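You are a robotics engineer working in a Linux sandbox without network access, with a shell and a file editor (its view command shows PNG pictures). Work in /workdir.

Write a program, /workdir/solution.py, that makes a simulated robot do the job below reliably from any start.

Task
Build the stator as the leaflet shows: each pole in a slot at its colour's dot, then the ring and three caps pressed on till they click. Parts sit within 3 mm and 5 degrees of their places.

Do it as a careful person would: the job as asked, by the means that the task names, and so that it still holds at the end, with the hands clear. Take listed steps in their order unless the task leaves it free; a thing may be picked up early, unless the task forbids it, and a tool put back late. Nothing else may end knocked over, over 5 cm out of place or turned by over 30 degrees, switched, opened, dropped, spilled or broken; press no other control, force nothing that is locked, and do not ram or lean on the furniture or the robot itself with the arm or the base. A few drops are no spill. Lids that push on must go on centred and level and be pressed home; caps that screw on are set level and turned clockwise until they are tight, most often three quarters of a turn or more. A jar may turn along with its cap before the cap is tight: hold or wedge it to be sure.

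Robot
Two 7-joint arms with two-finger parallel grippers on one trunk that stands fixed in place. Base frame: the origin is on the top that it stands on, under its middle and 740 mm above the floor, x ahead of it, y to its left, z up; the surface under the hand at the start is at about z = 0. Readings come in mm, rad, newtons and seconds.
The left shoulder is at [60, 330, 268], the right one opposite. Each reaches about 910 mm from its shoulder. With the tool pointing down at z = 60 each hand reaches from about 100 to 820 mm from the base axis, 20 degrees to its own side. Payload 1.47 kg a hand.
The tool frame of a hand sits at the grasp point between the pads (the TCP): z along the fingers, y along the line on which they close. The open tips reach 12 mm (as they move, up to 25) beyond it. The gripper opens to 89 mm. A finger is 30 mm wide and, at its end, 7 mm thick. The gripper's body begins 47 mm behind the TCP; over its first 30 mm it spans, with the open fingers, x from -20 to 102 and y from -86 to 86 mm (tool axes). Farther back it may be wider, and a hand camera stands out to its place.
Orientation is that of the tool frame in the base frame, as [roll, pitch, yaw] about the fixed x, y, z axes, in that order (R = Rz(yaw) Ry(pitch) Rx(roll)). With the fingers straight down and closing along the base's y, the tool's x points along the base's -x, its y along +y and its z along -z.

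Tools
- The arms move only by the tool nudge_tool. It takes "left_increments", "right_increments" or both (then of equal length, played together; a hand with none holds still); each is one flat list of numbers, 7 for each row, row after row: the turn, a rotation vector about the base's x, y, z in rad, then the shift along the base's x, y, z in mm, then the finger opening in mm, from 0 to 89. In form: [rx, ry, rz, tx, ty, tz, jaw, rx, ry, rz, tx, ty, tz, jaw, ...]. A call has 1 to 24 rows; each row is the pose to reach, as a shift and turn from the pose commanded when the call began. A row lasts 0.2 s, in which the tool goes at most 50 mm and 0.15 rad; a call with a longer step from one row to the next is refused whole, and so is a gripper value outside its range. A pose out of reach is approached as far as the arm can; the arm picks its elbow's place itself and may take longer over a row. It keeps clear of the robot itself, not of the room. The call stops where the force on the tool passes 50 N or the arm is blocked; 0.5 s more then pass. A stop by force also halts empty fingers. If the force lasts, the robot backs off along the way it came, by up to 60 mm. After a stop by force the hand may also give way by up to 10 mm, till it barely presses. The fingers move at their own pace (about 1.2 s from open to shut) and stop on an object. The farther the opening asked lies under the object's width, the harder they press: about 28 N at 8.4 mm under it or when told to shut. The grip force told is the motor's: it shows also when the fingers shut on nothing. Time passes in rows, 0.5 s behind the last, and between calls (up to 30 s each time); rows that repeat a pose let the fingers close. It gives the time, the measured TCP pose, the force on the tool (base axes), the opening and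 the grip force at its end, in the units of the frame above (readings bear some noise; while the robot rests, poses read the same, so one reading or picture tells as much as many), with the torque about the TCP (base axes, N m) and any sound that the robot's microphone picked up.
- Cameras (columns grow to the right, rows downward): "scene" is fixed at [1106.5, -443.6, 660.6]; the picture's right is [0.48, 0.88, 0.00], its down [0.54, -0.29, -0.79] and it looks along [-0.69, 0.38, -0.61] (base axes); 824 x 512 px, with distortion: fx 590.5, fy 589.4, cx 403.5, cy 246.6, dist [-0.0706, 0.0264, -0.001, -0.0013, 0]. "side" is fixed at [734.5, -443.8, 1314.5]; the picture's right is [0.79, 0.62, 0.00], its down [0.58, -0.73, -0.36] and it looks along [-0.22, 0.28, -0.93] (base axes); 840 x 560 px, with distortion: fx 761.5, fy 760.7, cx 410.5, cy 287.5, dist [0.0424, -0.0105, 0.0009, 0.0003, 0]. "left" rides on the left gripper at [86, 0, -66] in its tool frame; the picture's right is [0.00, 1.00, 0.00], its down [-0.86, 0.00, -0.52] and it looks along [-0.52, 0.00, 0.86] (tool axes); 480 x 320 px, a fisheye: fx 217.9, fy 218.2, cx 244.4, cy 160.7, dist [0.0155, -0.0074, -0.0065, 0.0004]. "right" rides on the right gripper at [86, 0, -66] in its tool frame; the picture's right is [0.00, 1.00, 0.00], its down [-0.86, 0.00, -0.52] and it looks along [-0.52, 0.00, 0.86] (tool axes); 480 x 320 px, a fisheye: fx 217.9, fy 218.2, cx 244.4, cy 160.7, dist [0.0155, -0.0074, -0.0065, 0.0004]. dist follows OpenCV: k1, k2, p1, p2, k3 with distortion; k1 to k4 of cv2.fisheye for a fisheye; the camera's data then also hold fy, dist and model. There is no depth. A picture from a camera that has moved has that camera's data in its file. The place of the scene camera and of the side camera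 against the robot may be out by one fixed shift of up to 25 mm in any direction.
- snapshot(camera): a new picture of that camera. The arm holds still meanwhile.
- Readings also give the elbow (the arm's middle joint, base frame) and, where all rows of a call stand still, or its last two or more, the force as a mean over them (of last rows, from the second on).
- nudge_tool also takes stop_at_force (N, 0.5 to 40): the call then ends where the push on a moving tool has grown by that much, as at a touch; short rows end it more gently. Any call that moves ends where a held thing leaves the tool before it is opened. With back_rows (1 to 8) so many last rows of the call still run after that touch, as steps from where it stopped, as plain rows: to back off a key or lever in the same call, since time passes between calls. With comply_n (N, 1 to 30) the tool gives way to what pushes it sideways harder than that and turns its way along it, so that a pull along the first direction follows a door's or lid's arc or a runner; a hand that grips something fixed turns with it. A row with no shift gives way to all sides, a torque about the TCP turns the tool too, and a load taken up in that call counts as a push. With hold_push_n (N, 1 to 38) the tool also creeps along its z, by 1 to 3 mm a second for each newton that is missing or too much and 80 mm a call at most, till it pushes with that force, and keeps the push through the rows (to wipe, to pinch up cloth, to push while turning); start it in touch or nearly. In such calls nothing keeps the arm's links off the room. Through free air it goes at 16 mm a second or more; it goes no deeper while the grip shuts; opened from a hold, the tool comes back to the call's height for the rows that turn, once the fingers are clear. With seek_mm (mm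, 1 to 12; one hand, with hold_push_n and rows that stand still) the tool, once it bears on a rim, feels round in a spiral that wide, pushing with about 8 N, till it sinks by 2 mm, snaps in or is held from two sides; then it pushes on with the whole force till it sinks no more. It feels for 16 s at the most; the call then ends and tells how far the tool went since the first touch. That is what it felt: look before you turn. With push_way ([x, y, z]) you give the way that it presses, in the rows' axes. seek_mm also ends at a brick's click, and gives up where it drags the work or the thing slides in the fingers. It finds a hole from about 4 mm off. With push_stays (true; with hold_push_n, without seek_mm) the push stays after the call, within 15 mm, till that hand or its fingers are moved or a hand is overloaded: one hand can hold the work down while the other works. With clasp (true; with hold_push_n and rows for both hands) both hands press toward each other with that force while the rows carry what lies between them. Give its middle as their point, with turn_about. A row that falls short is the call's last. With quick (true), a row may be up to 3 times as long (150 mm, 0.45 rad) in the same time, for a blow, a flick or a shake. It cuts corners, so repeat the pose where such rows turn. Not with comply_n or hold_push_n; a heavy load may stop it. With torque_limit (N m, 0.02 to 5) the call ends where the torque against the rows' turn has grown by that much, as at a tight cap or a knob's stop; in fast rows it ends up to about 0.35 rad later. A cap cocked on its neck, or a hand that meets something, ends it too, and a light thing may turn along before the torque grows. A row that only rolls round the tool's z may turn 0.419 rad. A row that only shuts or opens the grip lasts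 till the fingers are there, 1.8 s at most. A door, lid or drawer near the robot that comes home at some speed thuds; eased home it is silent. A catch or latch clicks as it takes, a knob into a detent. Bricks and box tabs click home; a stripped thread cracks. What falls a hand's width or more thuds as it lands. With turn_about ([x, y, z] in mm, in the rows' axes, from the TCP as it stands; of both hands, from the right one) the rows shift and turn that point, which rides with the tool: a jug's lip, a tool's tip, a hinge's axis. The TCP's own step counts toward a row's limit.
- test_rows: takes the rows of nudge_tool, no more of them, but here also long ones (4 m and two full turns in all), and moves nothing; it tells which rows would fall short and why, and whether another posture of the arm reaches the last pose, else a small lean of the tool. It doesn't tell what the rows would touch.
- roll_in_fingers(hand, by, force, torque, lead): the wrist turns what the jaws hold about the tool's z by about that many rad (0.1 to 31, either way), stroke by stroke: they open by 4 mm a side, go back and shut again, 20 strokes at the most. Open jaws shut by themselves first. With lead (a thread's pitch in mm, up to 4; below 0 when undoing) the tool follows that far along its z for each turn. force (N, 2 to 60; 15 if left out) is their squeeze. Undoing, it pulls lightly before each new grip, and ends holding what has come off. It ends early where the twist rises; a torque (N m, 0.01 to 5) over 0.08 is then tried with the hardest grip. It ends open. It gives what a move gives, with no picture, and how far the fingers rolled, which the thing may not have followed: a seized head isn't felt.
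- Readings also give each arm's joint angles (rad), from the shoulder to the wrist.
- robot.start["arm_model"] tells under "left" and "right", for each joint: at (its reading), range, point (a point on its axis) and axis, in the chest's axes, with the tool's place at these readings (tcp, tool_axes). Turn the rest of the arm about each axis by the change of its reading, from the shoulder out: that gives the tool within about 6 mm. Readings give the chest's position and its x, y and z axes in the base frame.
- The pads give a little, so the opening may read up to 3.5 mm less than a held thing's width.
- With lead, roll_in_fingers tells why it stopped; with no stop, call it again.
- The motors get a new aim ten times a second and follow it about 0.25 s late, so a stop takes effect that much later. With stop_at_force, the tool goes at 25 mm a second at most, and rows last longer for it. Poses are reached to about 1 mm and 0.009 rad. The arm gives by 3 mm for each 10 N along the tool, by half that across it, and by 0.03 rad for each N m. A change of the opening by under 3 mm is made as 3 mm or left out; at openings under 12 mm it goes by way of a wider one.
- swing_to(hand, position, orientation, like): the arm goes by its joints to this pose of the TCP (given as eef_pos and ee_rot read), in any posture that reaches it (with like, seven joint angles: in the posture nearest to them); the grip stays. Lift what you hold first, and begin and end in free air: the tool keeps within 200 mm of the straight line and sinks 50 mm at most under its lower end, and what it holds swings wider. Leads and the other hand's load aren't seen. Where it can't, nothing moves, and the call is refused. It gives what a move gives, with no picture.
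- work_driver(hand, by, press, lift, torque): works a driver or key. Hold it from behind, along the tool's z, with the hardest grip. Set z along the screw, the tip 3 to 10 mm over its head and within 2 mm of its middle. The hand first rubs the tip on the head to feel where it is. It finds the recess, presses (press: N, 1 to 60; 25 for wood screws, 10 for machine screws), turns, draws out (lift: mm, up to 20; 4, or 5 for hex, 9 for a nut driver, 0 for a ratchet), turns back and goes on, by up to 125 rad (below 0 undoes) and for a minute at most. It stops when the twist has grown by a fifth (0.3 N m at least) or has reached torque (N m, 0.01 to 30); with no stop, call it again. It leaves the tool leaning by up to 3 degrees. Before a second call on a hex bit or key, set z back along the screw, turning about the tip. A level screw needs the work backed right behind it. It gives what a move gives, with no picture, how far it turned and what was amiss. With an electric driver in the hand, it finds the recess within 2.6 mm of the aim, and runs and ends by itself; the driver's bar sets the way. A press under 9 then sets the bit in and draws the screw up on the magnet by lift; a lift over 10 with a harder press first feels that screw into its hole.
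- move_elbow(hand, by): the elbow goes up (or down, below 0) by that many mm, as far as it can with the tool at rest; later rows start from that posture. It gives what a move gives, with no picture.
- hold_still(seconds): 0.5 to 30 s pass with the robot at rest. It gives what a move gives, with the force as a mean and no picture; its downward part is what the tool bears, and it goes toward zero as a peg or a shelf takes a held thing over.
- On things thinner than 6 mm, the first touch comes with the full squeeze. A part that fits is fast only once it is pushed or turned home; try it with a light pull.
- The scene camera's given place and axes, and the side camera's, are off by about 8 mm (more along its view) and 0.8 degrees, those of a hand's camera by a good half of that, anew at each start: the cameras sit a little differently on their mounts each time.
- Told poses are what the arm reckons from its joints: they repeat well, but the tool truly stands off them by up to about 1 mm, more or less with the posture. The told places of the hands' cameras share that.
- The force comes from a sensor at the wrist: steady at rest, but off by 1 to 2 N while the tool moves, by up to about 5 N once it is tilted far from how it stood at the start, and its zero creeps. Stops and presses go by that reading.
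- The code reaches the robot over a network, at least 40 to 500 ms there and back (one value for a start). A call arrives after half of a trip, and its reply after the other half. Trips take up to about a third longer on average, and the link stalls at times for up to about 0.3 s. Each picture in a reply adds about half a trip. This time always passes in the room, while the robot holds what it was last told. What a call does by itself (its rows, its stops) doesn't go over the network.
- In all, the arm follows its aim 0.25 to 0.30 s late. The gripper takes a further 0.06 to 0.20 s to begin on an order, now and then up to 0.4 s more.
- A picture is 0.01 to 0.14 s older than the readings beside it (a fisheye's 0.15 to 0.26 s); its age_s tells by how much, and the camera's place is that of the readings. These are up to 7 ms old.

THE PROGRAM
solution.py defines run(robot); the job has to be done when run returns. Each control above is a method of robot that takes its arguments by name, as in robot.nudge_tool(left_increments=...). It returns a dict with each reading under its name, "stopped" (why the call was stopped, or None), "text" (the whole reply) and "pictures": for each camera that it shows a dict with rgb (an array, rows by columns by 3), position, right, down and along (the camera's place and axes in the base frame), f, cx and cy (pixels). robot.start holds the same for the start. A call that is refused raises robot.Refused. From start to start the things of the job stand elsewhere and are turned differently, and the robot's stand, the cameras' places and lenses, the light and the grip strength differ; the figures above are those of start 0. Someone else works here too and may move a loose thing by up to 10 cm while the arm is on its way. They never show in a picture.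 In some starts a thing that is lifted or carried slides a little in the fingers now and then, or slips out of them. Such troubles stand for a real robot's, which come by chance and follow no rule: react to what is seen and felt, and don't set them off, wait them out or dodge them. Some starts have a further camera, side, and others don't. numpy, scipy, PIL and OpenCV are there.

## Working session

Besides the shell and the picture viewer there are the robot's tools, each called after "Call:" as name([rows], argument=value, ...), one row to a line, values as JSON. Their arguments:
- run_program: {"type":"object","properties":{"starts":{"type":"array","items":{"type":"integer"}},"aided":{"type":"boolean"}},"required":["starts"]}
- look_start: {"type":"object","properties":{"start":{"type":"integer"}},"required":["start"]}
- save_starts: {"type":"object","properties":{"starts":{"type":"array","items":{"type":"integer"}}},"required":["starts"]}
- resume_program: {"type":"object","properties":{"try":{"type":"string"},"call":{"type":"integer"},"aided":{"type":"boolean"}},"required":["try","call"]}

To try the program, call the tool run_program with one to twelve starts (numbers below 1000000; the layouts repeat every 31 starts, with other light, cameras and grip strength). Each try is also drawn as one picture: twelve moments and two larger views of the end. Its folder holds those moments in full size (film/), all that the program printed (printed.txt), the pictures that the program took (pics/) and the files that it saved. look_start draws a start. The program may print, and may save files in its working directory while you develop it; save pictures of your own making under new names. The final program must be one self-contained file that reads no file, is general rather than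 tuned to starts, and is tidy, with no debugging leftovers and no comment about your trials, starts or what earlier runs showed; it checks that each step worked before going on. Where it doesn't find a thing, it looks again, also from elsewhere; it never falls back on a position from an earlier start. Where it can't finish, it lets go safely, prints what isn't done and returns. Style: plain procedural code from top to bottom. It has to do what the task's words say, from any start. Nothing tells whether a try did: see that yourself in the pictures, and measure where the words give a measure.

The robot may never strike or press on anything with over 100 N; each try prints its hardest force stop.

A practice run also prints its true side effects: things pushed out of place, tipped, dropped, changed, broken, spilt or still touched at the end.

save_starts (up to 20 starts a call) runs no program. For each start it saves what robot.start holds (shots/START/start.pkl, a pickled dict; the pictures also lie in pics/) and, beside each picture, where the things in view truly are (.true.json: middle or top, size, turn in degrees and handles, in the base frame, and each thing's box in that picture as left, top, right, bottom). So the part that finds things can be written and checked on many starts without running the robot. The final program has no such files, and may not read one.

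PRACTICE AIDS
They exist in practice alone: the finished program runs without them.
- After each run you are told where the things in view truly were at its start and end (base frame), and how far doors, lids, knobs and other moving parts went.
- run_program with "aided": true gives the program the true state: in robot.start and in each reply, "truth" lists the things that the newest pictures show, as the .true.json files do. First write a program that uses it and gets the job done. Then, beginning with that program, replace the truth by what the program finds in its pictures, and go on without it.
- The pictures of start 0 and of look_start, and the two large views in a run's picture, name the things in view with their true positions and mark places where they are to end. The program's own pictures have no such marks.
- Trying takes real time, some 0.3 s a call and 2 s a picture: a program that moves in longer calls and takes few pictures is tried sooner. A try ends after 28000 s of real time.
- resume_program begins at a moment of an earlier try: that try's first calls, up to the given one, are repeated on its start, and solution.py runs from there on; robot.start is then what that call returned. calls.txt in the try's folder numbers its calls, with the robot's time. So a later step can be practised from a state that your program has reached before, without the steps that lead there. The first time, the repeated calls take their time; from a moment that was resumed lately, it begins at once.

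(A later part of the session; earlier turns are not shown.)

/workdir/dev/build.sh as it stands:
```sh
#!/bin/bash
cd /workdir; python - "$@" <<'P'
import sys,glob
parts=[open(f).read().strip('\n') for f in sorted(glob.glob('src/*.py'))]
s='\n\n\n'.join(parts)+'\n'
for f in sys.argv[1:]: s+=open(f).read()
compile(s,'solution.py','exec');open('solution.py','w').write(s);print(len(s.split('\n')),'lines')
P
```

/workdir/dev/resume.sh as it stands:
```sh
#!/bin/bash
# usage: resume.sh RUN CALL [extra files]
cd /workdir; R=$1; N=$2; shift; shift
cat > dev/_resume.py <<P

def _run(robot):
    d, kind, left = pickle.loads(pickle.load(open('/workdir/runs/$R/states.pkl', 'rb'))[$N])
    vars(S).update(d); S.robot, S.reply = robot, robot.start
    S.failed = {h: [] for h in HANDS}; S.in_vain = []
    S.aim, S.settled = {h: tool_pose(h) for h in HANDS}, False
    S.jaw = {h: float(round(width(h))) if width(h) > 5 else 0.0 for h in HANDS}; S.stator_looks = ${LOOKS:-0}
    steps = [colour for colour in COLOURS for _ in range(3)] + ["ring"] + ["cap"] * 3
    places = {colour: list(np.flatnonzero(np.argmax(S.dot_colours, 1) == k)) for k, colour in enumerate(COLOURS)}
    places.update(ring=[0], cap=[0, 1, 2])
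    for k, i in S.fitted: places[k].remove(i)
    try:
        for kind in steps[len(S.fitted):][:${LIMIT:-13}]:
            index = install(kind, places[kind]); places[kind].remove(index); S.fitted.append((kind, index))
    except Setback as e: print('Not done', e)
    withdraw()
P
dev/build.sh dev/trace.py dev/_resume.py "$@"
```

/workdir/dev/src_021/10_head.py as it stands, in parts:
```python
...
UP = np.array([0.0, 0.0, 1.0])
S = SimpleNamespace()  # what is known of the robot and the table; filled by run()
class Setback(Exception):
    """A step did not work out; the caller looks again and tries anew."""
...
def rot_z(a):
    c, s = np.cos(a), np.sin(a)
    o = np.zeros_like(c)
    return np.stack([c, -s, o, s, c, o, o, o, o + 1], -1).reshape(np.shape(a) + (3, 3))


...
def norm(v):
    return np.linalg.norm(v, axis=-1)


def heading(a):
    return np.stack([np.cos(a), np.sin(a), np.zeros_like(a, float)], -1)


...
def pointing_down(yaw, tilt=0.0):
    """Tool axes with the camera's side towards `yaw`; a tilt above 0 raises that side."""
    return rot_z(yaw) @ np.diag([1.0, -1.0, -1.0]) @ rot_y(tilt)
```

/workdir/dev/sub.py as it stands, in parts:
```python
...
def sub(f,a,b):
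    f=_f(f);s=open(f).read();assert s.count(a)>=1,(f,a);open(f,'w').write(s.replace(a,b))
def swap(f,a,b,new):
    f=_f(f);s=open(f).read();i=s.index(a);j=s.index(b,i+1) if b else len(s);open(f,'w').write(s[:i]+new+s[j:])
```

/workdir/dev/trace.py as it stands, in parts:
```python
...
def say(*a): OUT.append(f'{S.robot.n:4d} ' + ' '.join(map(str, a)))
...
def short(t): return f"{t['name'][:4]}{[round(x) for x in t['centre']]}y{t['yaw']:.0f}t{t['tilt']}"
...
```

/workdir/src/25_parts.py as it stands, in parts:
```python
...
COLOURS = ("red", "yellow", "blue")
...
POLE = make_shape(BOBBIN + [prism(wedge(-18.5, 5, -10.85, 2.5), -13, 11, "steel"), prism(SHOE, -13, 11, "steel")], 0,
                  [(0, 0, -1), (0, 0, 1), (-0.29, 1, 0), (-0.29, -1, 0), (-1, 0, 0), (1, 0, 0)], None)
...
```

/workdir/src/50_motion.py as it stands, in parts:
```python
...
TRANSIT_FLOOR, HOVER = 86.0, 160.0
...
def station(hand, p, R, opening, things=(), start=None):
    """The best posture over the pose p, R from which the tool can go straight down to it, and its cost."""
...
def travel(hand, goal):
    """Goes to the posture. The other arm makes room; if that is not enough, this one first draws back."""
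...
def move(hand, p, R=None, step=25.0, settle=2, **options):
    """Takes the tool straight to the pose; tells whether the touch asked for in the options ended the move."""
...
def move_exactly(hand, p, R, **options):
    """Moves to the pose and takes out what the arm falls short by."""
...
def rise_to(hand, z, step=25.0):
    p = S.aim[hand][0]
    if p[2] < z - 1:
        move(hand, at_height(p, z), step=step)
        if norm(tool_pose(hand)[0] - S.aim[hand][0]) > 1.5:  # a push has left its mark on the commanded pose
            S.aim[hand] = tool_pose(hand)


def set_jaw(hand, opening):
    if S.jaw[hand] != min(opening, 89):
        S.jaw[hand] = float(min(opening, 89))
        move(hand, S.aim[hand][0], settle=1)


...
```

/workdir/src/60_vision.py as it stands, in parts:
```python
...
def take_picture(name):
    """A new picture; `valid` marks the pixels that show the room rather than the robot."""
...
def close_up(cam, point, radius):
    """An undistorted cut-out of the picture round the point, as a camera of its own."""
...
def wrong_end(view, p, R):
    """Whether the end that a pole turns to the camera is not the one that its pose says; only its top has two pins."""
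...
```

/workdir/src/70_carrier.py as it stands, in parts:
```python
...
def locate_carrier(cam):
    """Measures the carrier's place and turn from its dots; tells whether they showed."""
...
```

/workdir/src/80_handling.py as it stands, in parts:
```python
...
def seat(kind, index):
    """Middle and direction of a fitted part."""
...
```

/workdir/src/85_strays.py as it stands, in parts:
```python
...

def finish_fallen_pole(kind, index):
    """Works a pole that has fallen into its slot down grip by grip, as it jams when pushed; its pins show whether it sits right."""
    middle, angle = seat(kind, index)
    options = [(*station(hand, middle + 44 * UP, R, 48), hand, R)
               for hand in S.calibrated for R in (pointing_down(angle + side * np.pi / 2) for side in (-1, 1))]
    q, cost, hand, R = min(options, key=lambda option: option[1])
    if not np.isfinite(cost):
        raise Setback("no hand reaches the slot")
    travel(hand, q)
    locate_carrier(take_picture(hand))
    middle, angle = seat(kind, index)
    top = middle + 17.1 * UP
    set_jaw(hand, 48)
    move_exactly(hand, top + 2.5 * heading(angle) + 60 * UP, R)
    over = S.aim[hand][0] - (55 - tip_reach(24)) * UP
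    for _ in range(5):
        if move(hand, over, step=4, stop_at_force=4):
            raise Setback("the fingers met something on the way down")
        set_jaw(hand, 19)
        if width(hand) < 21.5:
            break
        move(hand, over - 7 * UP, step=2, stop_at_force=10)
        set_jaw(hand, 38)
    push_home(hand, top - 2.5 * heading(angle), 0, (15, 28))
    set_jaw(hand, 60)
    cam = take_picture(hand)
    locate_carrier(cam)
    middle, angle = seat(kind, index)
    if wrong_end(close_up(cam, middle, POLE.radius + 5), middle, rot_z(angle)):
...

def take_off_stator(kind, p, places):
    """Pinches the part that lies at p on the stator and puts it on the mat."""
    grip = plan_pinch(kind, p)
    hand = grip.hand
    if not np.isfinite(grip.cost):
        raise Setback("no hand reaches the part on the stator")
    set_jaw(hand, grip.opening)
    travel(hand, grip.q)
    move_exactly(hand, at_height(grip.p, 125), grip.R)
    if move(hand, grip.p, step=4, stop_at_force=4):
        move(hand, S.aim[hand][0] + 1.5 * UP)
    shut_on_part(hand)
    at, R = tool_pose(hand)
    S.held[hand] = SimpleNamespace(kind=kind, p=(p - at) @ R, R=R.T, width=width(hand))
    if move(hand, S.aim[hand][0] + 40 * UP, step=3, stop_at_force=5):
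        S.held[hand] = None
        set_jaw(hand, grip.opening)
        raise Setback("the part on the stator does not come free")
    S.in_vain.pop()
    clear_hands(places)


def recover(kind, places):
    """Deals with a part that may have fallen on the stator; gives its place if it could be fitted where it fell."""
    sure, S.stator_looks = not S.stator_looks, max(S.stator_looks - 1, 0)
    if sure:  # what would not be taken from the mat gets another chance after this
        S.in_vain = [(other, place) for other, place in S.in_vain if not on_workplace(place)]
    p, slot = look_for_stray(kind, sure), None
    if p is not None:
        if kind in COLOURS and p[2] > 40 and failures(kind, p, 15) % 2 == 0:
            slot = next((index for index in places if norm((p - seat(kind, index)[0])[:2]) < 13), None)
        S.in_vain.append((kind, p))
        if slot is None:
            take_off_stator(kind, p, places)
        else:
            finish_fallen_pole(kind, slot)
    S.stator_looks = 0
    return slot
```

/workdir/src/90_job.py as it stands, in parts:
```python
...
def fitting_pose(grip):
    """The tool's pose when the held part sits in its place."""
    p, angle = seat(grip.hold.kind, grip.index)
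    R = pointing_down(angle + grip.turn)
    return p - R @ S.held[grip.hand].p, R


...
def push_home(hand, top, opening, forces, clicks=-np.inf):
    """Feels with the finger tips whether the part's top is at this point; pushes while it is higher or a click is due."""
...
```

```bash
cd /workdir; cat src/80_handling.py; cat dev/trace.py dev/exp14.py dev/jaw.py
```

```text
# ---------------------------------------------------------------- finding the loose parts

def note_parts(cam):
    """Brings the list of loose parts up to date with the picture, and gives what it shows."""
    spots, bare = spot_parts(cam), np.float32(mat_mask(cam.rgb) & cam.valid)
    patch = np.c_[np.vstack([circle(k / 4, 8 * k) for k in range(1, 5)]), np.zeros(80)][None]
    S.loose = [spot for spot in S.loose if norm(spot.p - cam.origin) > 450
               or look_up(cam, bare, spot.p + patch * (15 + 0.03 * spot.distance)).min() < 0.9]
    for spot in spots:
        known = min((other for other in S.loose if other.kind == spot.kind),
                    key=lambda other: norm(other.p - spot.p), default=None)
        if known is None or norm(known.p - spot.p) > 18 + 0.035 * max(spot.distance, known.distance):
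            known = SimpleNamespace(**vars(spot), trust=0.0)
            S.loose.append(known)
        known.trust += min(1, 300 / spot.distance) * (1 if spot.plain else 0.1)
        if spot.distance < known.distance + 50:
            known.p, known.distance = spot.p, spot.distance
    return spots


def failures(kind, p, reach=30.0):
    """How many attempts to take such a part from this place have come to nothing."""
    return sum(norm((p - place)[..., :2]) < reach for other, place in S.in_vain if other == kind)


def best_hint(kind, trust=0.0):
    return max((spot for spot in S.loose if spot.kind == kind and spot.trust > trust and failures(kind, spot.p) < 3),
               key=lambda spot: spot.trust, default=None)


def forget(kind, p, reach=30.0):
    S.loose = [spot for spot in S.loose if spot.kind != kind or norm((spot.p - p)[:2]) > reach]


def expect(kind, p):
    """Makes this place the first one to look at for such a part."""
    forget(kind, p)
    S.loose.append(SimpleNamespace(kind=kind, p=at_height(p, 15), distance=400.0, trust=100.0))


def search_table(kind):
    """Looks over the mat with the fixed cameras, then from one place after another, till such a part shows."""
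    for name in S.fixed_cameras:
        note_parts(take_picture(name))
    places = [p for p in GRID[30::36, 18::36].reshape(-1, 3) if on_workplace(p) and on_grid(S.mat_depth, p) > 20 and 150 < norm(p) < 900]
    for p in sorted(places, key=lambda p: norm(p - S.centre) + 150 * S.random.random()):
        if best_hint(kind, 0.18):
            return
        try:
            note_parts(look_at(p, height=230))
        except Setback as setback:
            print(f"No look from there: {setback}.")


def cylinder(kind, p):
    """An upright cylinder (x, y, radius, height) round an upright part with its middle at p."""
    return (*p[:2], GIRTH.get(kind, 19), p[2] + HALF_HEIGHT.get(kind, 18))


def obstacles(spots=(), part=None):
    """The stator and the loose parts other than this one."""
    return ([(*S.centre[:2], radius, height) for radius, height in (PLATE, HUB, SHAFT)]
            + [cylinder(kind, seat(kind, index)[0]) for kind, index in S.fitted]
            + [cylinder(spot.kind, at_height(spot.p, HALF_HEIGHT.get(spot.kind, 18))) for spot in spots
               if spot.distance < 400 and norm((spot.p - part.p)[:2]) > (40 if spot.kind == part.kind != "cap" else 12)])


def lies(part):
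    return abs(part.R[2, 2]) < 0.7


def sight_part(kind, place, sides=()):
    """Looks at the place from close by and measures the nearest part of this kind; None if none shows."""
    forget(kind, place, 1.0)
    cam = look_at(place, sides=sides)
    spots = note_parts(cam)
    near = [spot.p for spot in spots if spot.kind == kind and norm(spot.p - place) < 130]
    for p in sorted(near, key=lambda p: norm(p - place)) or [place]:
        part = match_part(cam, kind, p) if on_workplace(p) and failures(kind, p) < 3 else None
        if part and on_workplace(part.p) and not on_leaflet(cam, part.p):
            expect(kind, part.p)
            part.things = obstacles(spots, part)
            return part
        forget(kind, p)
    return None


def look_again(part):
    """A second measure of a part that lies on its side or was seen badly."""
    axis = azimuth(part.R[:, 2])
    try:  # which end of a lying part is which shows only from one of them
        again = sight_part(part.kind, part.p, (axis, axis + np.pi) if lies(part) else ())
    except Setback as setback:
        print(f"No second look: {setback}.")
        again = None
    return again if again and (lies(part) or doubt(again) < doubt(part)) else part


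def find_part(kind):
    """A measured part of this kind on the mat, or None."""
    searched = False
    for _ in range(12):
        if not best_hint(kind, 0.6) and not (searched and best_hint(kind)):
            search_table(kind)
            searched = True
        if not best_hint(kind):
            break
        part = sight_part(kind, best_hint(kind).p)
        if part:
            return look_again(part) if lies(part) or part.misfit > 0.4 else part
    return None


# ---------------------------------------------------------------- gripping

def tool_for(hold, p, R):
    """The tool's pose when the part that it holds in this way has the pose p, R."""
    axes = R @ hold.R.T
    return p - axes @ hold.p, axes


def plan_grip(hand, part, R, middle, opening):
    """A grip with tool axes R that has the part's middle at this point of the tool frame."""
    hold = SimpleNamespace(kind=part.kind, p=np.array(middle, float), R=R.T @ part.R)
    q, cost = station(hand, *tool_for(hold, part.p, part.R), opening, part.things)
    return SimpleNamespace(hand=hand, hold=hold, opening=opening, q=q, cost=cost)


def seat(kind, index):
    """Middle and direction of a fitted part."""
    if kind in COLOURS:
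        angle = slot_angles(S.yaw)[index]
        return S.centre + POLE_CIRCLE * heading(angle) + POLE_SEAT * UP, angle
    angle = slot_angles(S.yaw)[S.key]
    if kind == "ring":
        return S.centre + RING_SEAT * UP, angle
    angle += STUD_ANGLES[index]
    return S.centre + STUD_CIRCLE * heading(angle) + CAP_SEAT * UP, angle


def plan_fitting(part, places, known=None):
    """The easiest way to take an upright part straight to one of the places, or None."""
    kind, known, best = part.kind, {} if known is None else known, None
    if kind in COLOURS:  # by the top of the bobbin's two flanges
        ways = [(side * np.pi / 2, (0, -1.15 * side, 37.5), 44, [side * np.pi / 2]) for side in (-1, 1)]
    elif kind == "ring":  # the finger tips must later pass beside its studs
        ways = [(turn, (0, 0, 17.3), 80, [turn]) for turn in np.radians(np.arange(0, 360, 60))]
    else:  # the fingers must pass between the other caps
        ways = [(turn, (0, 0, 21), 36, [0, np.pi]) for turn in np.radians(np.arange(0, 360, 45))]
    for hand in S.calibrated:
        for turn, middle, opening, fitting_turns in ways:
            grip = plan_grip(hand, part, pointing_down(azimuth(part.R[:, 0]) + turn), middle, opening)
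            for index in places if grip.cost < EASY else []:
                for fitting_turn in fitting_turns:
                    if (hand, index, fitting_turn) not in known:
                        p, angle = seat(kind, index)
                        known[hand, index, fitting_turn] = station(hand, p + middle[2] * UP, pointing_down(angle + fitting_turn),
                                                                   opening, start=grip.q)[1]
                    cost = grip.cost + known[hand, index, fitting_turn]
                    if cost < (best.cost if best else 2 * EASY):
                        best = SimpleNamespace(**{**vars(grip), "cost": cost}, index=index, turn=fitting_turn)
    return best


def shut_on_part(hand):
    opening = S.jaw[hand]
    set_jaw(hand, 0)
    if width(hand) < 8:
        set_jaw(hand, opening)
        raise Setback("the fingers shut on nothing")


def pick_up(grip, part):
    """Goes down to the part, measuring it again on the way, and lifts it."""
    hand, hold = grip.hand, grip.hold
    set_jaw(hand, max(grip.opening, 60))
    travel(hand, grip.q)
    S.jaw[hand] = grip.opening
    for going_down, over in ((move, 45), (move_exactly, part.p[2] + tip_reach(grip.opening) - hold.p[2] + 8)):
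        seen = match_part(take_picture(hand), part.kind, part.p, like=part.R)
        if seen is None or norm(seen.p - part.p) > 12 or turn_between(part.kind, seen.R, part.R) > 1:
            raise Setback("the part is not as it was seen")
        part = seen
        p, R = tool_for(hold, part.p, part.R)
        going_down(hand, p + over * UP, R)
    aim = S.aim[hand][0] - (tool_pose(hand)[0][2] - p[2]) * UP
    if move(hand, aim, step=4, stop_at_force=5) and tool_pose(hand)[0][2] > p[2] + 2.5:
        raise Setback("the fingers met something on the way down")
    p, R = tool_pose(hand)
    shut_on_part(hand)
    # The pads centre the part between them; along them it stays where it was.
    middle = (part.p - p) @ R
    S.held[hand] = SimpleNamespace(kind=part.kind, p=np.array([middle[0], hold.p[1], middle[2]]), R=hold.R, width=width(hand))
    forget(part.kind, part.p)
    S.in_vain.pop()
    rise_to(hand, HOVER)


def free_places(things):
    """Open spots on the mat within easy reach, in no particular order."""
    points = GRID[::4, ::4].reshape(-1, 3)
    taken = np.array([thing[:2] for thing in things] + [spot.p[:2] for spot in S.loose])
    good = ((on_grid(S.mat_depth, points) > 45) & (norm(points[:, None, :2] - taken).min(1) > 75) & ~near_robot(points, 180)
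            & (norm(points - S.centre) > 150) & (norm(points - S.centre) < 420) & (points[:, 0] > 150))
    return S.random.permutation(points[good])


def plan_setting_down(hand, hold, tilt, places, things, start=None):
    """A pose in which the hand can leave the part on the mat, best one from which it can then be fitted."""
    shape, known, best = SHAPES[hold.kind], {}, SimpleNamespace(cost=np.inf)
    for count, spot in enumerate(free_places(things)[:250]):
        R = pointing_down(S.random.uniform(-np.pi, np.pi), tilt)
        axes = R @ hold.R
        p = at_height(spot, -(shape.corners @ axes[2]).min()) - R @ hold.p
        q, cost = station(hand, p, R, 70, things, start)
        if cost < best.cost:
            if axes[2, 2] > 0.8:
                left = SimpleNamespace(kind=hold.kind, things=things)
                left.p, left.R = resting(shape, -UP, spot, azimuth(axes[:, 0] + np.cross(axes[:, 1], UP)))
                after = plan_fitting(left, places, known)
                cost += after.cost if after else 3 * EASY + norm(spot - S.centre) / 30
            else:
                cost += norm(spot - (430, 0, 0)) / 30
            if cost < best.cost:
                best = SimpleNamespace(cost=cost, q=q, p=p, R=R, spot=spot)
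        if count > 30 and best.cost < EASY * (1 + count / 100):
            break
    return best


def set_down(hand, target):
    """Lowers the held part till it touches the mat, and lets go."""
    hold = S.held[hand]
    if not np.isfinite(target.cost):
        raise Setback("there is no free place for the part")
    travel(hand, target.q)
    move(hand, target.p + 14 * UP, target.R, stop_at_force=8)
    move(hand, target.p - 3 * UP, step=2, stop_at_force=2.5)
    S.held[hand] = None
    expect(hold.kind, target.spot)
    set_jaw(hand, hold.width + 24)
    rise_to(hand, HOVER)


def clear_hands(places):
    """Leaves both hands empty and above the table; what one still holds goes back on the mat."""
    for hand in HANDS:
        if not S.settled:
            rest()
        hold, (p, R) = S.held[hand], tool_pose(hand)
        if hold and (width(hand) < hold.width - 6 or S.jaw[hand] > 0):
            S.held[hand] = None
            expect(hold.kind, p + R @ hold.p)
            S.stator_looks = 3 * int(norm((p - S.centre)[:2]) < 200)
        rise_to(hand, HOVER)
        if S.held[hand]:
            set_down(hand, plan_setting_down(hand, hold, np.arcsin(R[2, 0]), places, obstacles()))


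def deepest_hold(part, R, tilts, opening):
    """Where in the tool frame the part's middle lies deepest between the pads with the fingers touching nothing."""
    shape, axes = SHAPES[part.kind], R.T @ part.R
    along, depth = np.reshape(np.meshgrid(np.arange(-12, 12.1), np.arange(-8, 12.1, 0.5)), (2, -1))
    middles = np.stack([along, 0 * along, tip_reach(0.85 * np.ptp(shape.corners @ axes[1])) - depth], 1)
    score = np.minimum(15 - abs(along), depth) + 0.3 * shape.radius - 3 - 0.02 * abs(along)
    for tilt, spare in zip(tilts, (1.2, 0.0)):
        height = -(shape.corners @ (pointing_down(0, tilt) @ axes)[2]).min()
        score[15 * abs(np.sin(tilt)) + along * np.sin(tilt) + depth * np.cos(tilt) > height - spare] = 0
    balls = np.array(finger_balls(opening))
    score[(distance_to(part.things, part.p + (balls[:, :3] - middles[:, None]) @ R.T) < balls[:, 3] + 1).any(1)] = 0
    return middles[np.argmax(score)], score.max()


def plan_moving(part, ways, places):
    """The best grip among the ways (the tool's yaw, its tilts at the start and the end) and where to set the part down."""
    grips, best = [], None
    for yaw, tilts in ways:
        R = pointing_down(yaw, tilts[0])
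        across = np.ptp(SHAPES[part.kind].corners @ part.R.T @ R[:, 1])
        askew = abs(np.sin(2 * (yaw - ways[0][0]))) * (part.kind in COLOURS or lies(part))
        for play in (24, 10):
            middle, depth = deepest_hold(part, R, tilts, min(across + play, 89))
            for hand in HANDS if depth > 1.5 else []:
                grip = plan_grip(hand, part, R, middle, min(across + play, 89))
                grip.tilt = tilts[1]
                grip.cost += (3 * tilts[0] ** 2 + 10 / depth + 30 / play + 4 * (hand not in S.calibrated) + 6 * askew
                              + 3 * (part.kind in COLOURS) * abs(grip.hold.R[1, 1]))
                grips.append(grip)
            if depth > 10 and min(grip.cost for grip in grips[-2:]) < EASY:
                break
    for grip in sorted(grips, key=lambda grip: grip.cost)[:4]:
        if grip.cost < 3 * EASY and (best is None or grip.cost + 1.5 * EASY < best[0]):
            target = plan_setting_down(grip.hand, grip.hold, grip.tilt, places, part.things, grip.q)
            if grip.cost + target.cost < (best[0] if best else np.inf):
                best = (grip.cost + target.cost, grip, target)
    return best and best[1:]


def rearrange(part, places):
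    """Moves a part that cannot be fitted from where it is to a better place, if it can with a quarter turn towards upright."""
    outwards = min((part.p - shoulder for shoulder in SHOULDER.values()), key=norm)
    first = azimuth(part.R[:, 2] if lies(part) else part.R[:, 0] if part.kind in COLOURS else outwards)
    yaws, plan = first + np.arange(24) * np.pi / 12, None
    if part.R[2, 2] < 0.7:
        # The end on the camera's side rises as the tilt grows.
        rising, sinking = (yaws[:1], yaws[12:13]) if lies(part) else [yaws[::6 if part.kind in COLOURS else 2]] * 2
        turns = [(-0.26, 0.96), (-0.14, 1.04)]
        plan = plan_moving(part, [(yaw, tilts) for yaw in rising for tilts in turns]
                           + [(yaw, tilts[::-1]) for yaw in sinking for tilts in turns], places)
    for some_yaws, tilts in ((yaws[::2], (0, 0.35, 0.6, 0.87, -0.3)), (yaws, (0.2, 0.75, 1.04, -0.5))):
        plan = plan or plan_moving(part, [(yaw, (tilt, tilt)) for yaw in some_yaws for tilt in tilts], places)
    if plan is None:
        raise Setback("no hand can take the part where it lies")
    pick_up(plan[0], part)
    set_down(plan[0].hand, plan[1])


# ---- development tracing
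import pickle, time, zlib
np.set_printoptions(precision=1, suppress=True, linewidth=200)
LOG, OUT, CALLS = [], [], []
class Spy:
    def __init__(s, r): s.r, s.n, s.start, s.Refused = r, 0, r.start, r.Refused
    def __getattr__(s, name):
        def call(**k):
            s.n += 1
            try: r = getattr(s.r, name)(**k)
            except s.r.Refused as e:
                s.n -= 1; say('REFUSED', name, e, np.round(k.get('like', 0), 2).tolist(), {h: joints(h).round(2).tolist() for h in HANDS}); raise
            if name == 'snapshot':
                pic = dict(r['pictures'][k['camera']]); pic['rgb'] = cv2.imencode('.png', pic['rgb'])[1]
                LOG.append(dict(n=s.n, cam=k['camera'], pic=pic, truth=r.get('truth'), mount=dict(S.mount), st={a: b for a, b in S.reply.items() if a not in ('pictures', 'truth')}))
                S.truth = r.get('truth') or []
            else:
                extra = [l for l in r['text'].split('\n') if l and not l.startswith(('left_', 'right_', 'chest', 'clock', 'right joints', 'left joints', 'stopped', 'stops so'))]
                h = k.get('hand') or ('left' if 'left_increments' in k else 'right')
                CALLS.append((s.n, name, k, S.aim.copy(), {a: b for a, b in r.items() if a not in ('pictures', 'truth', 'text')}))
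                if extra or k.get('hold_push_n', 0) > 2 or r['stopped'] and 'as much as' not in r['stopped']:
                    say('   .', name[:5], {a: b for a, b in k.items() if a in ('stop_at_force', 'hold_push_n', 'seek_mm')}, np.array(r[h + '_eef_pos']), r[h + '_contact_force'], r[h + '_width'], r['clock'], (r['stopped'] or '')[14:].split(':', 1)[-1][:25], [x.replace('tool went since the first touch', '') for x in extra])
            return r
        return call
def say(*a): OUT.append(f'{S.robot.n:4d} ' + ' '.join(map(str, a)))
def print(*a): say('PRINT', *a)
def short(t): return f"{t['name'][:4]}{[round(x) for x in t['centre']]}y{t['yaw']:.0f}t{t['tilt']}"
def nearest(p, word=''):
    ts = [t for t in getattr(S, 'truth', []) if word in t['name']]
    return short(min(ts, key=lambda t: norm(np.array(t['centre'][:2]) - p[:2]))) if ts else ''
def traced(name, after=None, before=None):
    f = globals()[name]
    def g(*a, **k):
        if before: say(name, before(*a, **k))
        r = f(*a, **k)
        if after: say(name, '->', after(r, *a, **k))
        return r
    globals()[name] = g
traced('match_part', lambda r, cam, kind, spot, **k: (f'{kind} {r.p} y{np.degrees(azimuth(r.R[:, 0])):.1f} up{r.R[2, 2]:.1f} mis{r.misfit:.2f} mk{r.marked:.1f} li{r.likeness:.2f}' if r else f'{kind} NONE at {spot}') + ' ' + nearest(spot))
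traced('locate_carrier', lambda r, cam: f'{r} {S.centre[:2].round(2).tolist()} {np.degrees(S.yaw):.2f} ' + nearest(S.centre, 'carrier'))
traced('calibrate', lambda r, hand: f'{hand} {len(r)} {S.mount[hand][:3]} {S.mount[hand][3:] * 1000} {S.centre} {np.degrees(S.yaw):.1f} ' + nearest(S.centre, 'carrier'))
traced('survey', lambda r: f'key {S.key} {np.degrees(slot_angles(S.yaw)[S.key]):.0f} colours {np.argmax(S.dot_colours, 1)} {S.dot_colours.max(1).min()} leaflet {S.leaflet[0]} loose {[(s.kind[:2], int(s.trust)) for s in S.loose]}')
traced('plan_fitting') if 0 else None
traced('pick_up', lambda r, grip, part: f'held {S.held[grip.hand].p} w{S.held[grip.hand].width} clock {S.reply["clock"]}', lambda grip, part: f'{grip.hand} cost {grip.cost:.1f} index {getattr(grip, "index", None)} tilt {np.degrees(np.arcsin((part.R @ grip.hold.R.T)[2, 0])):.0f}>{np.degrees(getattr(grip, "tilt", 0)):.0f} {grip.hold.p}')
traced('set_down', None, lambda hand, t: f'{hand} {t.spot} cost {t.cost:.1f}')
traced('find_stray', lambda r, cams, kind: f'{kind} {r[0]} votes {r[1]:.2f} views {len(cams)} ' + nearest(r[0], {'ring': 'ring', 'cap': 'cap'}.get(kind, kind)))
traced('plan_pinch', lambda r, kind, p: f'{r.hand} cost {r.cost:.1f} {r.p} open {r.opening}')
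traced('press', lambda r, hand, force, **k: f'clicks {S.clicks}', lambda hand, force, **k: f'{force} {k} from {tool_pose(hand)[0]}') if 0 else None
traced('set_jaw', lambda r, h, o: f'{o} {width(h)} {tool_pose(h)[0]} {S.reply[h + "_contact_force"]}') if globals().get('JAW') else None
traced('finish_fallen_pole', lambda r, kind, index: 'ok ' + nearest(seat(kind, index)[0], kind), lambda kind, index: index)
traced('search_table', None, lambda kind: kind)
traced('install', lambda r, kind, places: f'==== {kind} {r} clock {S.reply["clock"]} cpu {time.process_time():.0f}')
traced('ring_turn', lambda r, cam: f'{np.degrees(r):.1f} ' + nearest(S.centre, 'ring'))
STATES = {}
_install = install
def install(kind, places):
    STATES[S.robot.n] = pickle.dumps(({a: b for a, b in vars(S).items() if a not in ('robot', 'reply')}, kind, places))
    return _install(kind, places)
_run = run
def run(robot):
    import builtins, traceback
    t0 = time.process_time()
    try: _run(Spy(robot))
    except Exception: OUT.append(traceback.format_exc())
    finally:
        pickle.dump(STATES, open('states.pkl', 'wb')); pickle.dump(LOG, open('log.pkl', 'wb')); pickle.dump(CALLS, open('calls.pkl', 'wb')); open('trace.txt', 'w').write('\n'.join(OUT) + '\n')
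        builtins.print(f'calls {S.robot.n} pics {len(LOG)} cpu {time.process_time() - t0:.0f}', sum('PRINT' in l for l in OUT), 'prints;', OUT[-1][-100:])

_line_up = line_up
DROPPED = []
def line_up(grip, gap):
    hand = grip.hand
    rng = np.random.default_rng(int(abs(S.centre[0]) // 10) * 100 + len(S.fitted))
    chance, mode, off = rng.random(), rng.integers(3), rng.normal(0, 25, 2)
    if len(S.fitted) in DROPPED or chance > (0.35 if grip.hold.kind in COLOURS else 0.5):
        return _line_up(grip, gap)
    DROPPED.append(len(S.fitted))
    if mode == 2:
        _line_up(grip, gap)
    else:
        p, R = fitting_pose(grip)
        travel(hand, station(hand, p + np.r_[off, 0] * mode, R, S.held[hand].width)[0])
    say('INJECT', grip.hold.kind, 'mode', mode, 'slot', grip.index, S.fitted)
    set_jaw(hand, S.held[hand].width + 8)
    rise_to(hand, HOVER)
    set_jaw(hand, 0)
    take_picture(hand)
    say('   lies', [short(t) for t in S.truth if grip.hold.kind in t['name'] and norm(np.array(t['centre'][:2]) - S.centre[:2]) < 150], S.centre)
    raise Setback('injected')
traced('set_jaw', lambda r, h, o: f'{o} {width(h)} {tool_pose(h)[0]} {S.reply[h + "_contact_force"]}')
```

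```bash
cd /workdir; cat > /tmp/e.py <<'E'
exec(open('dev/sub.py').read())
swap('src/85_strays.py', 'def finish_fallen_pole', 'def take_off_stator', '''def finish_fallen_pole(kind, index):
    """Presses home a pole that has fallen right into its slot, pins up; tells whether it had."""
    middle, angle = seat(kind, index)
    options = [(*station(hand, middle + 44 * UP, R, 48), hand, R)
               for hand in S.calibrated for R in (pointing_down(angle + side * np.pi / 2) for side in (-1, 1))]
    q, cost, hand, R = min(options, key=lambda option: option[1])
    if not np.isfinite(cost):
        return False
    set_jaw(hand, 60)
    travel(hand, q)
    move_exactly(hand, middle + 80 * UP, R, stop_at_force=4)
    cam = take_picture(hand)
    locate_carrier(cam)
    middle, angle = seat(kind, index)
    if wrong_end(close_up(cam, middle, POLE.radius + 5), middle, rot_z(angle)):
        return False
    push_home(hand, middle - 2.5 * heading(angle) + 17.1 * UP, 0, (15, 28))
    return True


''')
sub('src/85_strays.py', '''        if slot is None:
            take_off_stator(kind, p, places)
        else:
            finish_fallen_pole(kind, slot)
''', '''        if slot is None or not finish_fallen_pole(kind, slot):
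            slot = None
            take_off_stator(kind, p, places)
''')
E
cat dev/sub.py; python /tmp/e.py; sed -i "s/lambda r, kind, index: 'ok ' + /lambda r, kind, index: str(r) + /" dev/trace.py; tail -50 src/85_strays.py; LOOKS=3 LIMIT=1 dev/resume.sh 027_start12 410
```

```text
def _f(f): return '/workdir/src/'+f if '/' not in f else f
def sub(f,a,b):
    f=_f(f);s=open(f).read();assert s.count(a)>=1,(f,a);open(f,'w').write(s.replace(a,b))
def swap(f,a,b,new):
    f=_f(f);s=open(f).read();i=s.index(a);j=s.index(b,i+1) if b else len(s);open(f,'w').write(s[:i]+new+s[j:])
        return False
    set_jaw(hand, 60)
    travel(hand, q)
    move_exactly(hand, middle + 80 * UP, R, stop_at_force=4)
    cam = take_picture(hand)
    locate_carrier(cam)
    middle, angle = seat(kind, index)
    if wrong_end(close_up(cam, middle, POLE.radius + 5), middle, rot_z(angle)):
        return False
    push_home(hand, middle - 2.5 * heading(angle) + 17.1 * UP, 0, (15, 28))
    return True


def take_off_stator(kind, p, places):
    """Pinches the part that lies at p on the stator and puts it on the mat."""
    grip = plan_pinch(kind, p)
    hand = grip.hand
    if not np.isfinite(grip.cost):
        raise Setback("no hand reaches the part on the stator")
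    set_jaw(hand, grip.opening)
    travel(hand, grip.q)
    move_exactly(hand, at_height(grip.p, 125), grip.R)
    if move(hand, grip.p, step=4, stop_at_force=4):
        move(hand, S.aim[hand][0] + 1.5 * UP)
    shut_on_part(hand)
    at, R = tool_pose(hand)
    S.held[hand] = SimpleNamespace(kind=kind, p=(p - at) @ R, R=R.T, width=width(hand))
    if move(hand, S.aim[hand][0] + 40 * UP, step=3, stop_at_force=5):
        S.held[hand] = None
        set_jaw(hand, grip.opening)
        raise Setback("the part on the stator does not come free")
    S.in_vain.pop()
    clear_hands(places)


def recover(kind, places):
    """Deals with a part that may have fallen on the stator; gives its place if it could be fitted where it fell."""
    sure, S.stator_looks = not S.stator_looks, max(S.stator_looks - 1, 0)
    if sure:  # what would not be taken from the mat gets another chance after this
        S.in_vain = [(other, place) for other, place in S.in_vain if not on_workplace(place)]
    p, slot = look_for_stray(kind, sure), None
    if p is not None:
        if kind in COLOURS and p[2] > 40 and failures(kind, p, 15) % 2 == 0:
            slot = next((index for index in places if norm((p - seat(kind, index)[0])[:2]) < 13), None)
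        S.in_vain.append((kind, p))
        if slot is None or not finish_fallen_pole(kind, slot):
            slot = None
            take_off_stator(kind, p, places)
    S.stator_looks = 0
    return slot
1949 lines
```

Call:
resume_program(try="027_start12", call=434, aided=true)

```text
start 12: the program ran to its end; ended at 976 s after 122 calls; force stops 0; side effects: none; picture: runs/030_start12/film.png
truly, at the start (base frame, mm): stator carrier middle [363.0, -256.0, 32.0], turned -129.0 degrees; red stator pole middle [187.0, -271.0, 19.0], turned -134.0 degrees; yellow stator pole middle [578.0, -397.0, 19.0], turned -99.0 degrees; blue stator pole middle [143.0, -125.0, 19.0], turned -82.0 degrees; red stator pole middle [504.0, -324.0, 19.0], turned -68.0 degrees; yellow stator pole middle [452.0, -121.0, 19.0], turned 124.0 degrees; blue stator pole middle [244.0, -455.0, 19.0], turned -55.0 degrees; red stator pole middle [211.0, -68.0, 19.0], turned 3.0 degrees; yellow stator pole middle [360.0, -62.0, 19.0], turned 121.0 degrees; blue stator pole middle [629.0, -285.0, 19.0], turned 114.0 degrees; connection ring middle [300.0, -113.0, 14.0], turned -49.0 degrees; masking cap middle [464.0, -523.0, 9.0], turned -113.0 degrees; masking cap middle [588.0, -499.0, 9.0], turned -11.0 degrees; masking cap middle [608.0, -334.0, 9.0], turned 62.0 degrees; stator leaflet middle [545.0, 27.0, 133.0], turned -37.0 degrees
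truly, at the end (base frame, mm): stator carrier middle [374.0, -262.0, 32.0], turned -126.0 degrees; red stator pole middle [210.0, 52.0, 13.0], turned -119.0 degrees; yellow stator pole middle [430.0, -346.0, 18.0], turned 132.0 degrees; blue stator pole middle [364.0, -221.0, 31.0], turned 103.0 degrees; red stator pole middle [543.0, -185.0, 19.0], turned 30.0 degrees; yellow stator pole middle [463.0, -115.0, 19.0], turned 84.0 degrees; blue stator pole middle [244.0, -455.0, 19.0], turned -55.0 degrees; red stator pole middle [497.0, -152.0, 13.0], turned -120.0 degrees; yellow stator pole middle [325.0, -256.0, 31.0], turned -179.0 degrees; blue stator pole middle [629.0, -285.0, 19.0], turned 114.0 degrees; connection ring middle [300.0, -107.0, 14.0], turned -52.0 degrees; masking cap middle [464.0, -523.0, 9.0], turned -113.0 degrees; masking cap middle [588.0, -499.0, 9.0], turned -11.0 degrees; masking cap middle [608.0, -334.0, 9.0], turned 62.0 degrees; stator leaflet middle [545.0, 27.0, 133.0], turned -37.0 degrees
calls 122 pics 17 cpu 18 1 prints;  119 install -> ==== blue 2 clock 971.3 cpu 19
```

```bash
cd /workdir; cat runs/030_start12/trace.txt | cut -c1-220; grep -n "====\|INJECT\|lies" runs/027_start12/trace.txt | cut -c1-200
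```

```text
   7 locate_carrier -> True [374.58, -261.74] 23.61 stat[374, -262, 32]y-127t0
  11 locate_carrier -> True [374.26, -261.24] 23.62 stat[374, -262, 32]y-127t0
  18 locate_carrier -> True [375.51, -261.38] 23.38 stat[374, -262, 32]y-127t0
  24 locate_carrier -> True [374.28, -261.84] 23.66 stat[374, -262, 32]y-127t0
  24 find_stray -> blue [ 344.3 -206.8   47. ] votes 0.66 views 4 blue[344, -209, 31]y93t0
  24 plan_pinch -> left cost 3.3 [ 341.7 -197.2   69. ] open 68
  33    . nudge {'stop_at_force': 5} [ 341.8 -197.3  110. ] [-1.0, 0.0, -0.2] 0.0 810.2  the held thing left the  []
  33 PRINT blue pole: stopped in row 16 (left hand): the held thing left the tool; the commanded pose is now the measured one; trying again.
  40 locate_carrier -> True [374.5, -261.98] 23.72 stat[374, -262, 32]y-127t0
  44 locate_carrier -> True [374.47, -261.5] 23.59 stat[374, -262, 32]y-127t0
  51 locate_carrier -> True [375.54, -261.6] 23.36 stat[374, -262, 32]y-127t0
  57 locate_carrier -> True [374.07, -261.77] 23.64 stat[374, -262, 32]y-127t0
  57 find_stray -> blue [ 301.6 -209.3   59. ] votes 0.12 views 4 blue[269, -152, 18]y74t90
  63 match_part -> blue [ 269.5 -150.1   18.4] y-138.8 up0.0 mis0.27 mk0.0 li1.06 blue[269, -152, 18]y74t90
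  67 match_part -> blue [ 269.1 -150.8   18.4] y-138.4 up0.0 mis0.23 mk0.0 li1.03 blue[269, -152, 18]y74t90
  67 pick_up left cost 17.4 index None tilt -15>55 [12.  0. 28.]
  71 match_part -> blue [ 269.3 -151.    18.4] y-139.0 up0.0 mis0.24 mk0.0 li1.03 blue[269, -152, 18]y74t90
  73 match_part -> blue [ 269.4 -150.9   18.4] y-138.8 up0.0 mis0.23 mk0.0 li1.08 blue[269, -152, 18]y74t90
  77 pick_up -> held [11.7  0.  28.2] w22.4 clock 879.4
  77 set_down left [ 160. -160.    0.] cost 14.0
  90 match_part -> blue [ 170.9 -165.1   19. ] y151.7 up1.0 mis0.06 mk0.0 li0.88 blue[170, -166, 19]y152t0
  90 pick_up left cost 5.2 index 2 tilt 0>0 [ 0.   1.1 37.5]
  95 match_part -> blue [ 170.3 -165.8   19. ] y152.2 up1.0 mis0.11 mk0.0 li1.02 blue[170, -166, 19]y152t0
  97 match_part -> blue [ 169.9 -166.1   19. ] y152.2 up1.0 mis0.17 mk0.0 li1.05 blue[170, -166, 19]y152t0
 101 pick_up -> held [ 0.1  1.1 37.9] w23.5 clock 925.3
 106 locate_carrier -> True [375.25, -261.53] 23.52 stat[374, -262, 32]y-127t0
 108 locate_carrier -> True [374.97, -261.32] 23.48 stat[374, -262, 32]y-127t0
 111    . nudge {'hold_push_n': 8, 'seek_mm': 2} [ 364.1 -219.5   68.7] [0.7, -1.7, 5.4] 23.5 956.9  ['the left : [-0.4, 0.6, 0.0]']
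 119 install -> ==== blue 2 clock 971.3 cpu 19
11:  98 INJECT red mode 2 slot 0 []
12: 102    lies [] [ 363.5 -255.4    0. ]
56: 256 install -> ==== red 6 clock 403.0 cpu 53
64: 286 install -> ==== red 0 clock 452.4 cpu 58
73: 318 install -> ==== red 3 clock 505.6 cpu 64
82: 348 install -> ==== yellow 1 clock 552.5 cpu 68
91: 379 install -> ==== yellow 7 clock 601.9 cpu 72
100: 410 install -> ==== yellow 4 clock 653.4 cpu 76
106: 431 INJECT blue mode 0 slot 2 [('red', np.int64(6)), ('red', np.int64(0)), ('red', np.int64(3)), ('yellow', np.int64(1)), ('yellow', np.int64(7)), ('yellow', np.int64(4))]
107: 434    lies ['blue[355, -215, 31]y102t0'] [ 363.7 -255.1    0. ]
137: 535 install -> ==== blue 8 clock 854.8 cpu 90
```

View /workdir/runs/030_start12/film.png

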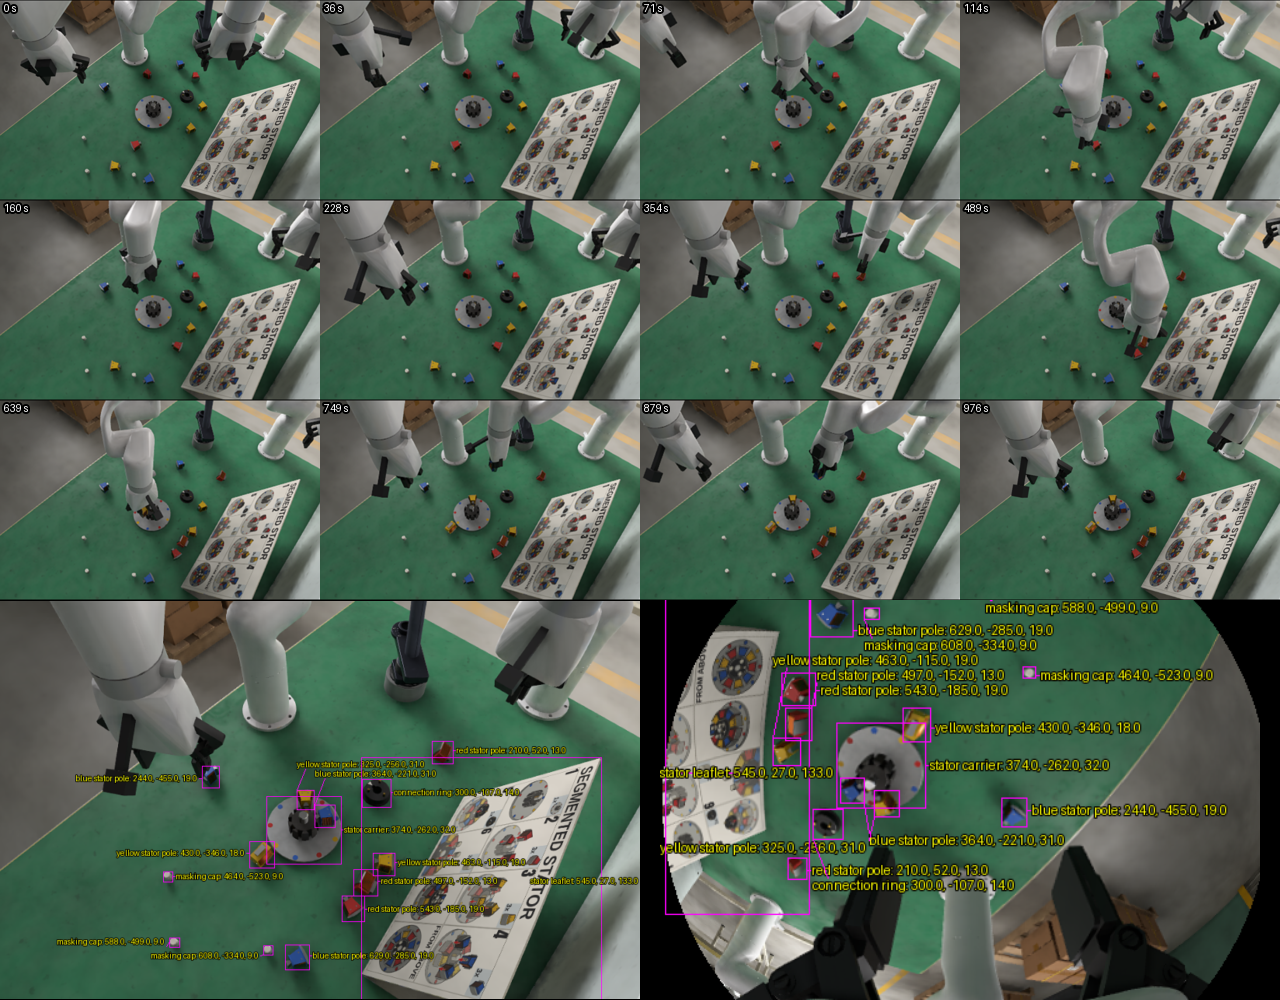

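```bash
cd /workdir; cat > dev/exp15.py <<'E'

_line_up = line_up
DROPPED = []
def line_up(grip, gap):
    hand = grip.hand
    _line_up(grip, gap)
    if len(S.fitted) in DROPPED or len(S.fitted) in (1, 3, 4, 5, 7):
        return
    DROPPED.append(len(S.fitted))
    p, R = fitting_pose(grip)
    move_exactly(hand, p + gap * UP, R, stop_at_force=8)
    if grip.hold.kind in COLOURS: move(hand, S.aim[hand][0] - 14 * UP, step=2.5, stop_at_force=4)
    say('INJECT', grip.hold.kind, 'slot', grip.index, S.fitted)
    set_jaw(hand, S.held[hand].width + 8)
    rise_to(hand, HOVER)
    set_jaw(hand, 0)
    take_picture(hand)
    say('   lies', [short(t) for t in S.truth if grip.hold.kind in t['name'] and norm(np.array(t['centre'][:2]) - S.centre[:2]) < 150], S.centre)
    raise Setback('injected')
E
dev/build.sh dev/trace.py dev/exp15.py
```

```text
1952 lines
```

Call:
run_program(starts=[12,5], aided=true)

```text
start 12: the program ran to its end; ended at 17121 s after 11896 calls; force stops 1, the hardest at 50 N; side effects: none; picture: runs/031_start12/film.png
truly, at the start (base frame, mm): stator carrier middle [363.0, -256.0, 32.0], turned -129.0 degrees; red stator pole middle [187.0, -271.0, 19.0], turned -134.0 degrees; yellow stator pole middle [578.0, -397.0, 19.0], turned -99.0 degrees; blue stator pole middle [143.0, -125.0, 19.0], turned -82.0 degrees; red stator pole middle [504.0, -324.0, 19.0], turned -68.0 degrees; yellow stator pole middle [452.0, -121.0, 19.0], turned 124.0 degrees; blue stator pole middle [244.0, -455.0, 19.0], turned -55.0 degrees; red stator pole middle [211.0, -68.0, 19.0], turned 3.0 degrees; yellow stator pole middle [360.0, -62.0, 19.0], turned 121.0 degrees; blue stator pole middle [629.0, -285.0, 19.0], turned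 114.0 degrees; connection ring middle [300.0, -113.0, 14.0], turned -49.0 degrees; masking cap middle [464.0, -523.0, 9.0], turned -113.0 degrees; masking cap middle [588.0, -499.0, 9.0], turned -11.0 degrees; masking cap middle [608.0, -334.0, 9.0], turned 62.0 degrees; stator leaflet middle [545.0, 27.0, 133.0], turned -37.0 degrees
truly, at the end (base frame, mm): stator carrier middle [367.0, -239.0, 32.0], turned -124.0 degrees; red stator pole middle [404.0, -221.0, 31.0], turned 26.0 degrees; yellow stator pole middle [391.0, -273.0, 31.0], turned -55.0 degrees; blue stator pole middle [356.0, -199.0, 31.0], turned 106.0 degrees; red stator pole middle [364.0, -281.0, 31.0], turned -95.0 degrees; yellow stator pole middle [384.0, -201.0, 31.0], turned 67.0 degrees; blue stator pole middle [407.0, -250.0, 31.0], turned -14.0 degrees; red stator pole middle [333.0, -216.0, 31.0], turned 146.0 degrees; yellow stator pole middle [326.0, -244.0, 31.0], turned -174.0 degrees; blue stator pole middle [338.0, -269.0, 31.0], turned -136.0 degrees; connection ring middle [367.0, -239.0, 57.0], turned -116.0 degrees; masking cap middle [366.0, -220.0, 70.0], turned 16.0 degrees; masking cap middle [352.0, -250.0, 70.0], turned -50.0 degrees; masking cap middle [384.0, -247.0, 70.0], turned 85.0 degrees; stator leaflet middle [545.0, 27.0, 133.0], turned -37.0 degrees
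calls 11810 pics 1578 cpu 1808 81 prints; 11798 PRINT The stator is built.

start 5: the program ran to its end; ended at 7397 s after 5057 calls; force stops 0; side effects: none; picture: runs/031_start5/film.png
truly, at the start (base frame, mm): stator carrier middle [281.0, 307.0, 32.0], turned -88.0 degrees; red stator pole middle [146.0, 428.0, 19.0], turned -160.0 degrees; yellow stator pole middle [344.0, 91.0, 19.0], turned 132.0 degrees; blue stator pole middle [333.0, 510.0, 19.0], turned -28.0 degrees; red stator pole middle [455.0, 295.0, 19.0], turned -173.0 degrees; yellow stator pole middle [490.0, 382.0, 19.0], turned 61.0 degrees; blue stator pole middle [290.0, 160.0, 19.0], turned 67.0 degrees; red stator pole middle [196.0, 504.0, 19.0], turned 133.0 degrees; yellow stator pole middle [406.0, 423.0, 19.0], turned -177.0 degrees; blue stator pole middle [385.0, 178.0, 19.0], turned -28.0 degrees; connection ring middle [460.0, 549.0, 14.0], turned 132.0 degrees; masking cap middle [247.0, 72.0, 9.0], turned 17.0 degrees; masking cap middle [420.0, -79.0, 9.0], turned 81.0 degrees; masking cap middle [436.0, 116.0, 9.0], turned -63.0 degrees
truly, at the end (base frame, mm): stator carrier middle [264.0, 310.0, 32.0], turned -86.0 degrees; red stator pole middle [222.0, 306.0, 31.0], turned -174.0 degrees; yellow stator pole middle [234.0, 281.0, 31.0], turned -136.0 degrees; blue stator pole middle [231.0, 334.0, 31.0], turned 144.0 degrees; red stator pole middle [288.0, 276.0, 31.0], turned -55.0 degrees; yellow stator pole middle [255.0, 351.0, 31.0], turned 102.0 degrees; blue stator pole middle [260.0, 268.0, 31.0], turned -96.0 degrees; red stator pole middle [283.0, 348.0, 31.0], turned 63.0 degrees; yellow stator pole middle [304.0, 298.0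, 31.0], turned -16.0 degrees; blue stator pole middle [302.0, 327.0, 31.0], turned 24.0 degrees; connection ring middle [264.0, 310.0, 57.0], turned -88.0 degrees; masking cap middle [283.0, 311.0, 70.0], turned 177.0 degrees; masking cap middle [255.0, 293.0, 70.0], turned -122.0 degrees; masking cap middle [254.0, 326.0, 70.0], turned -107.0 degrees
calls 5048 pics 817 cpu 666 30 prints; 5044 PRINT The stator is built.
```

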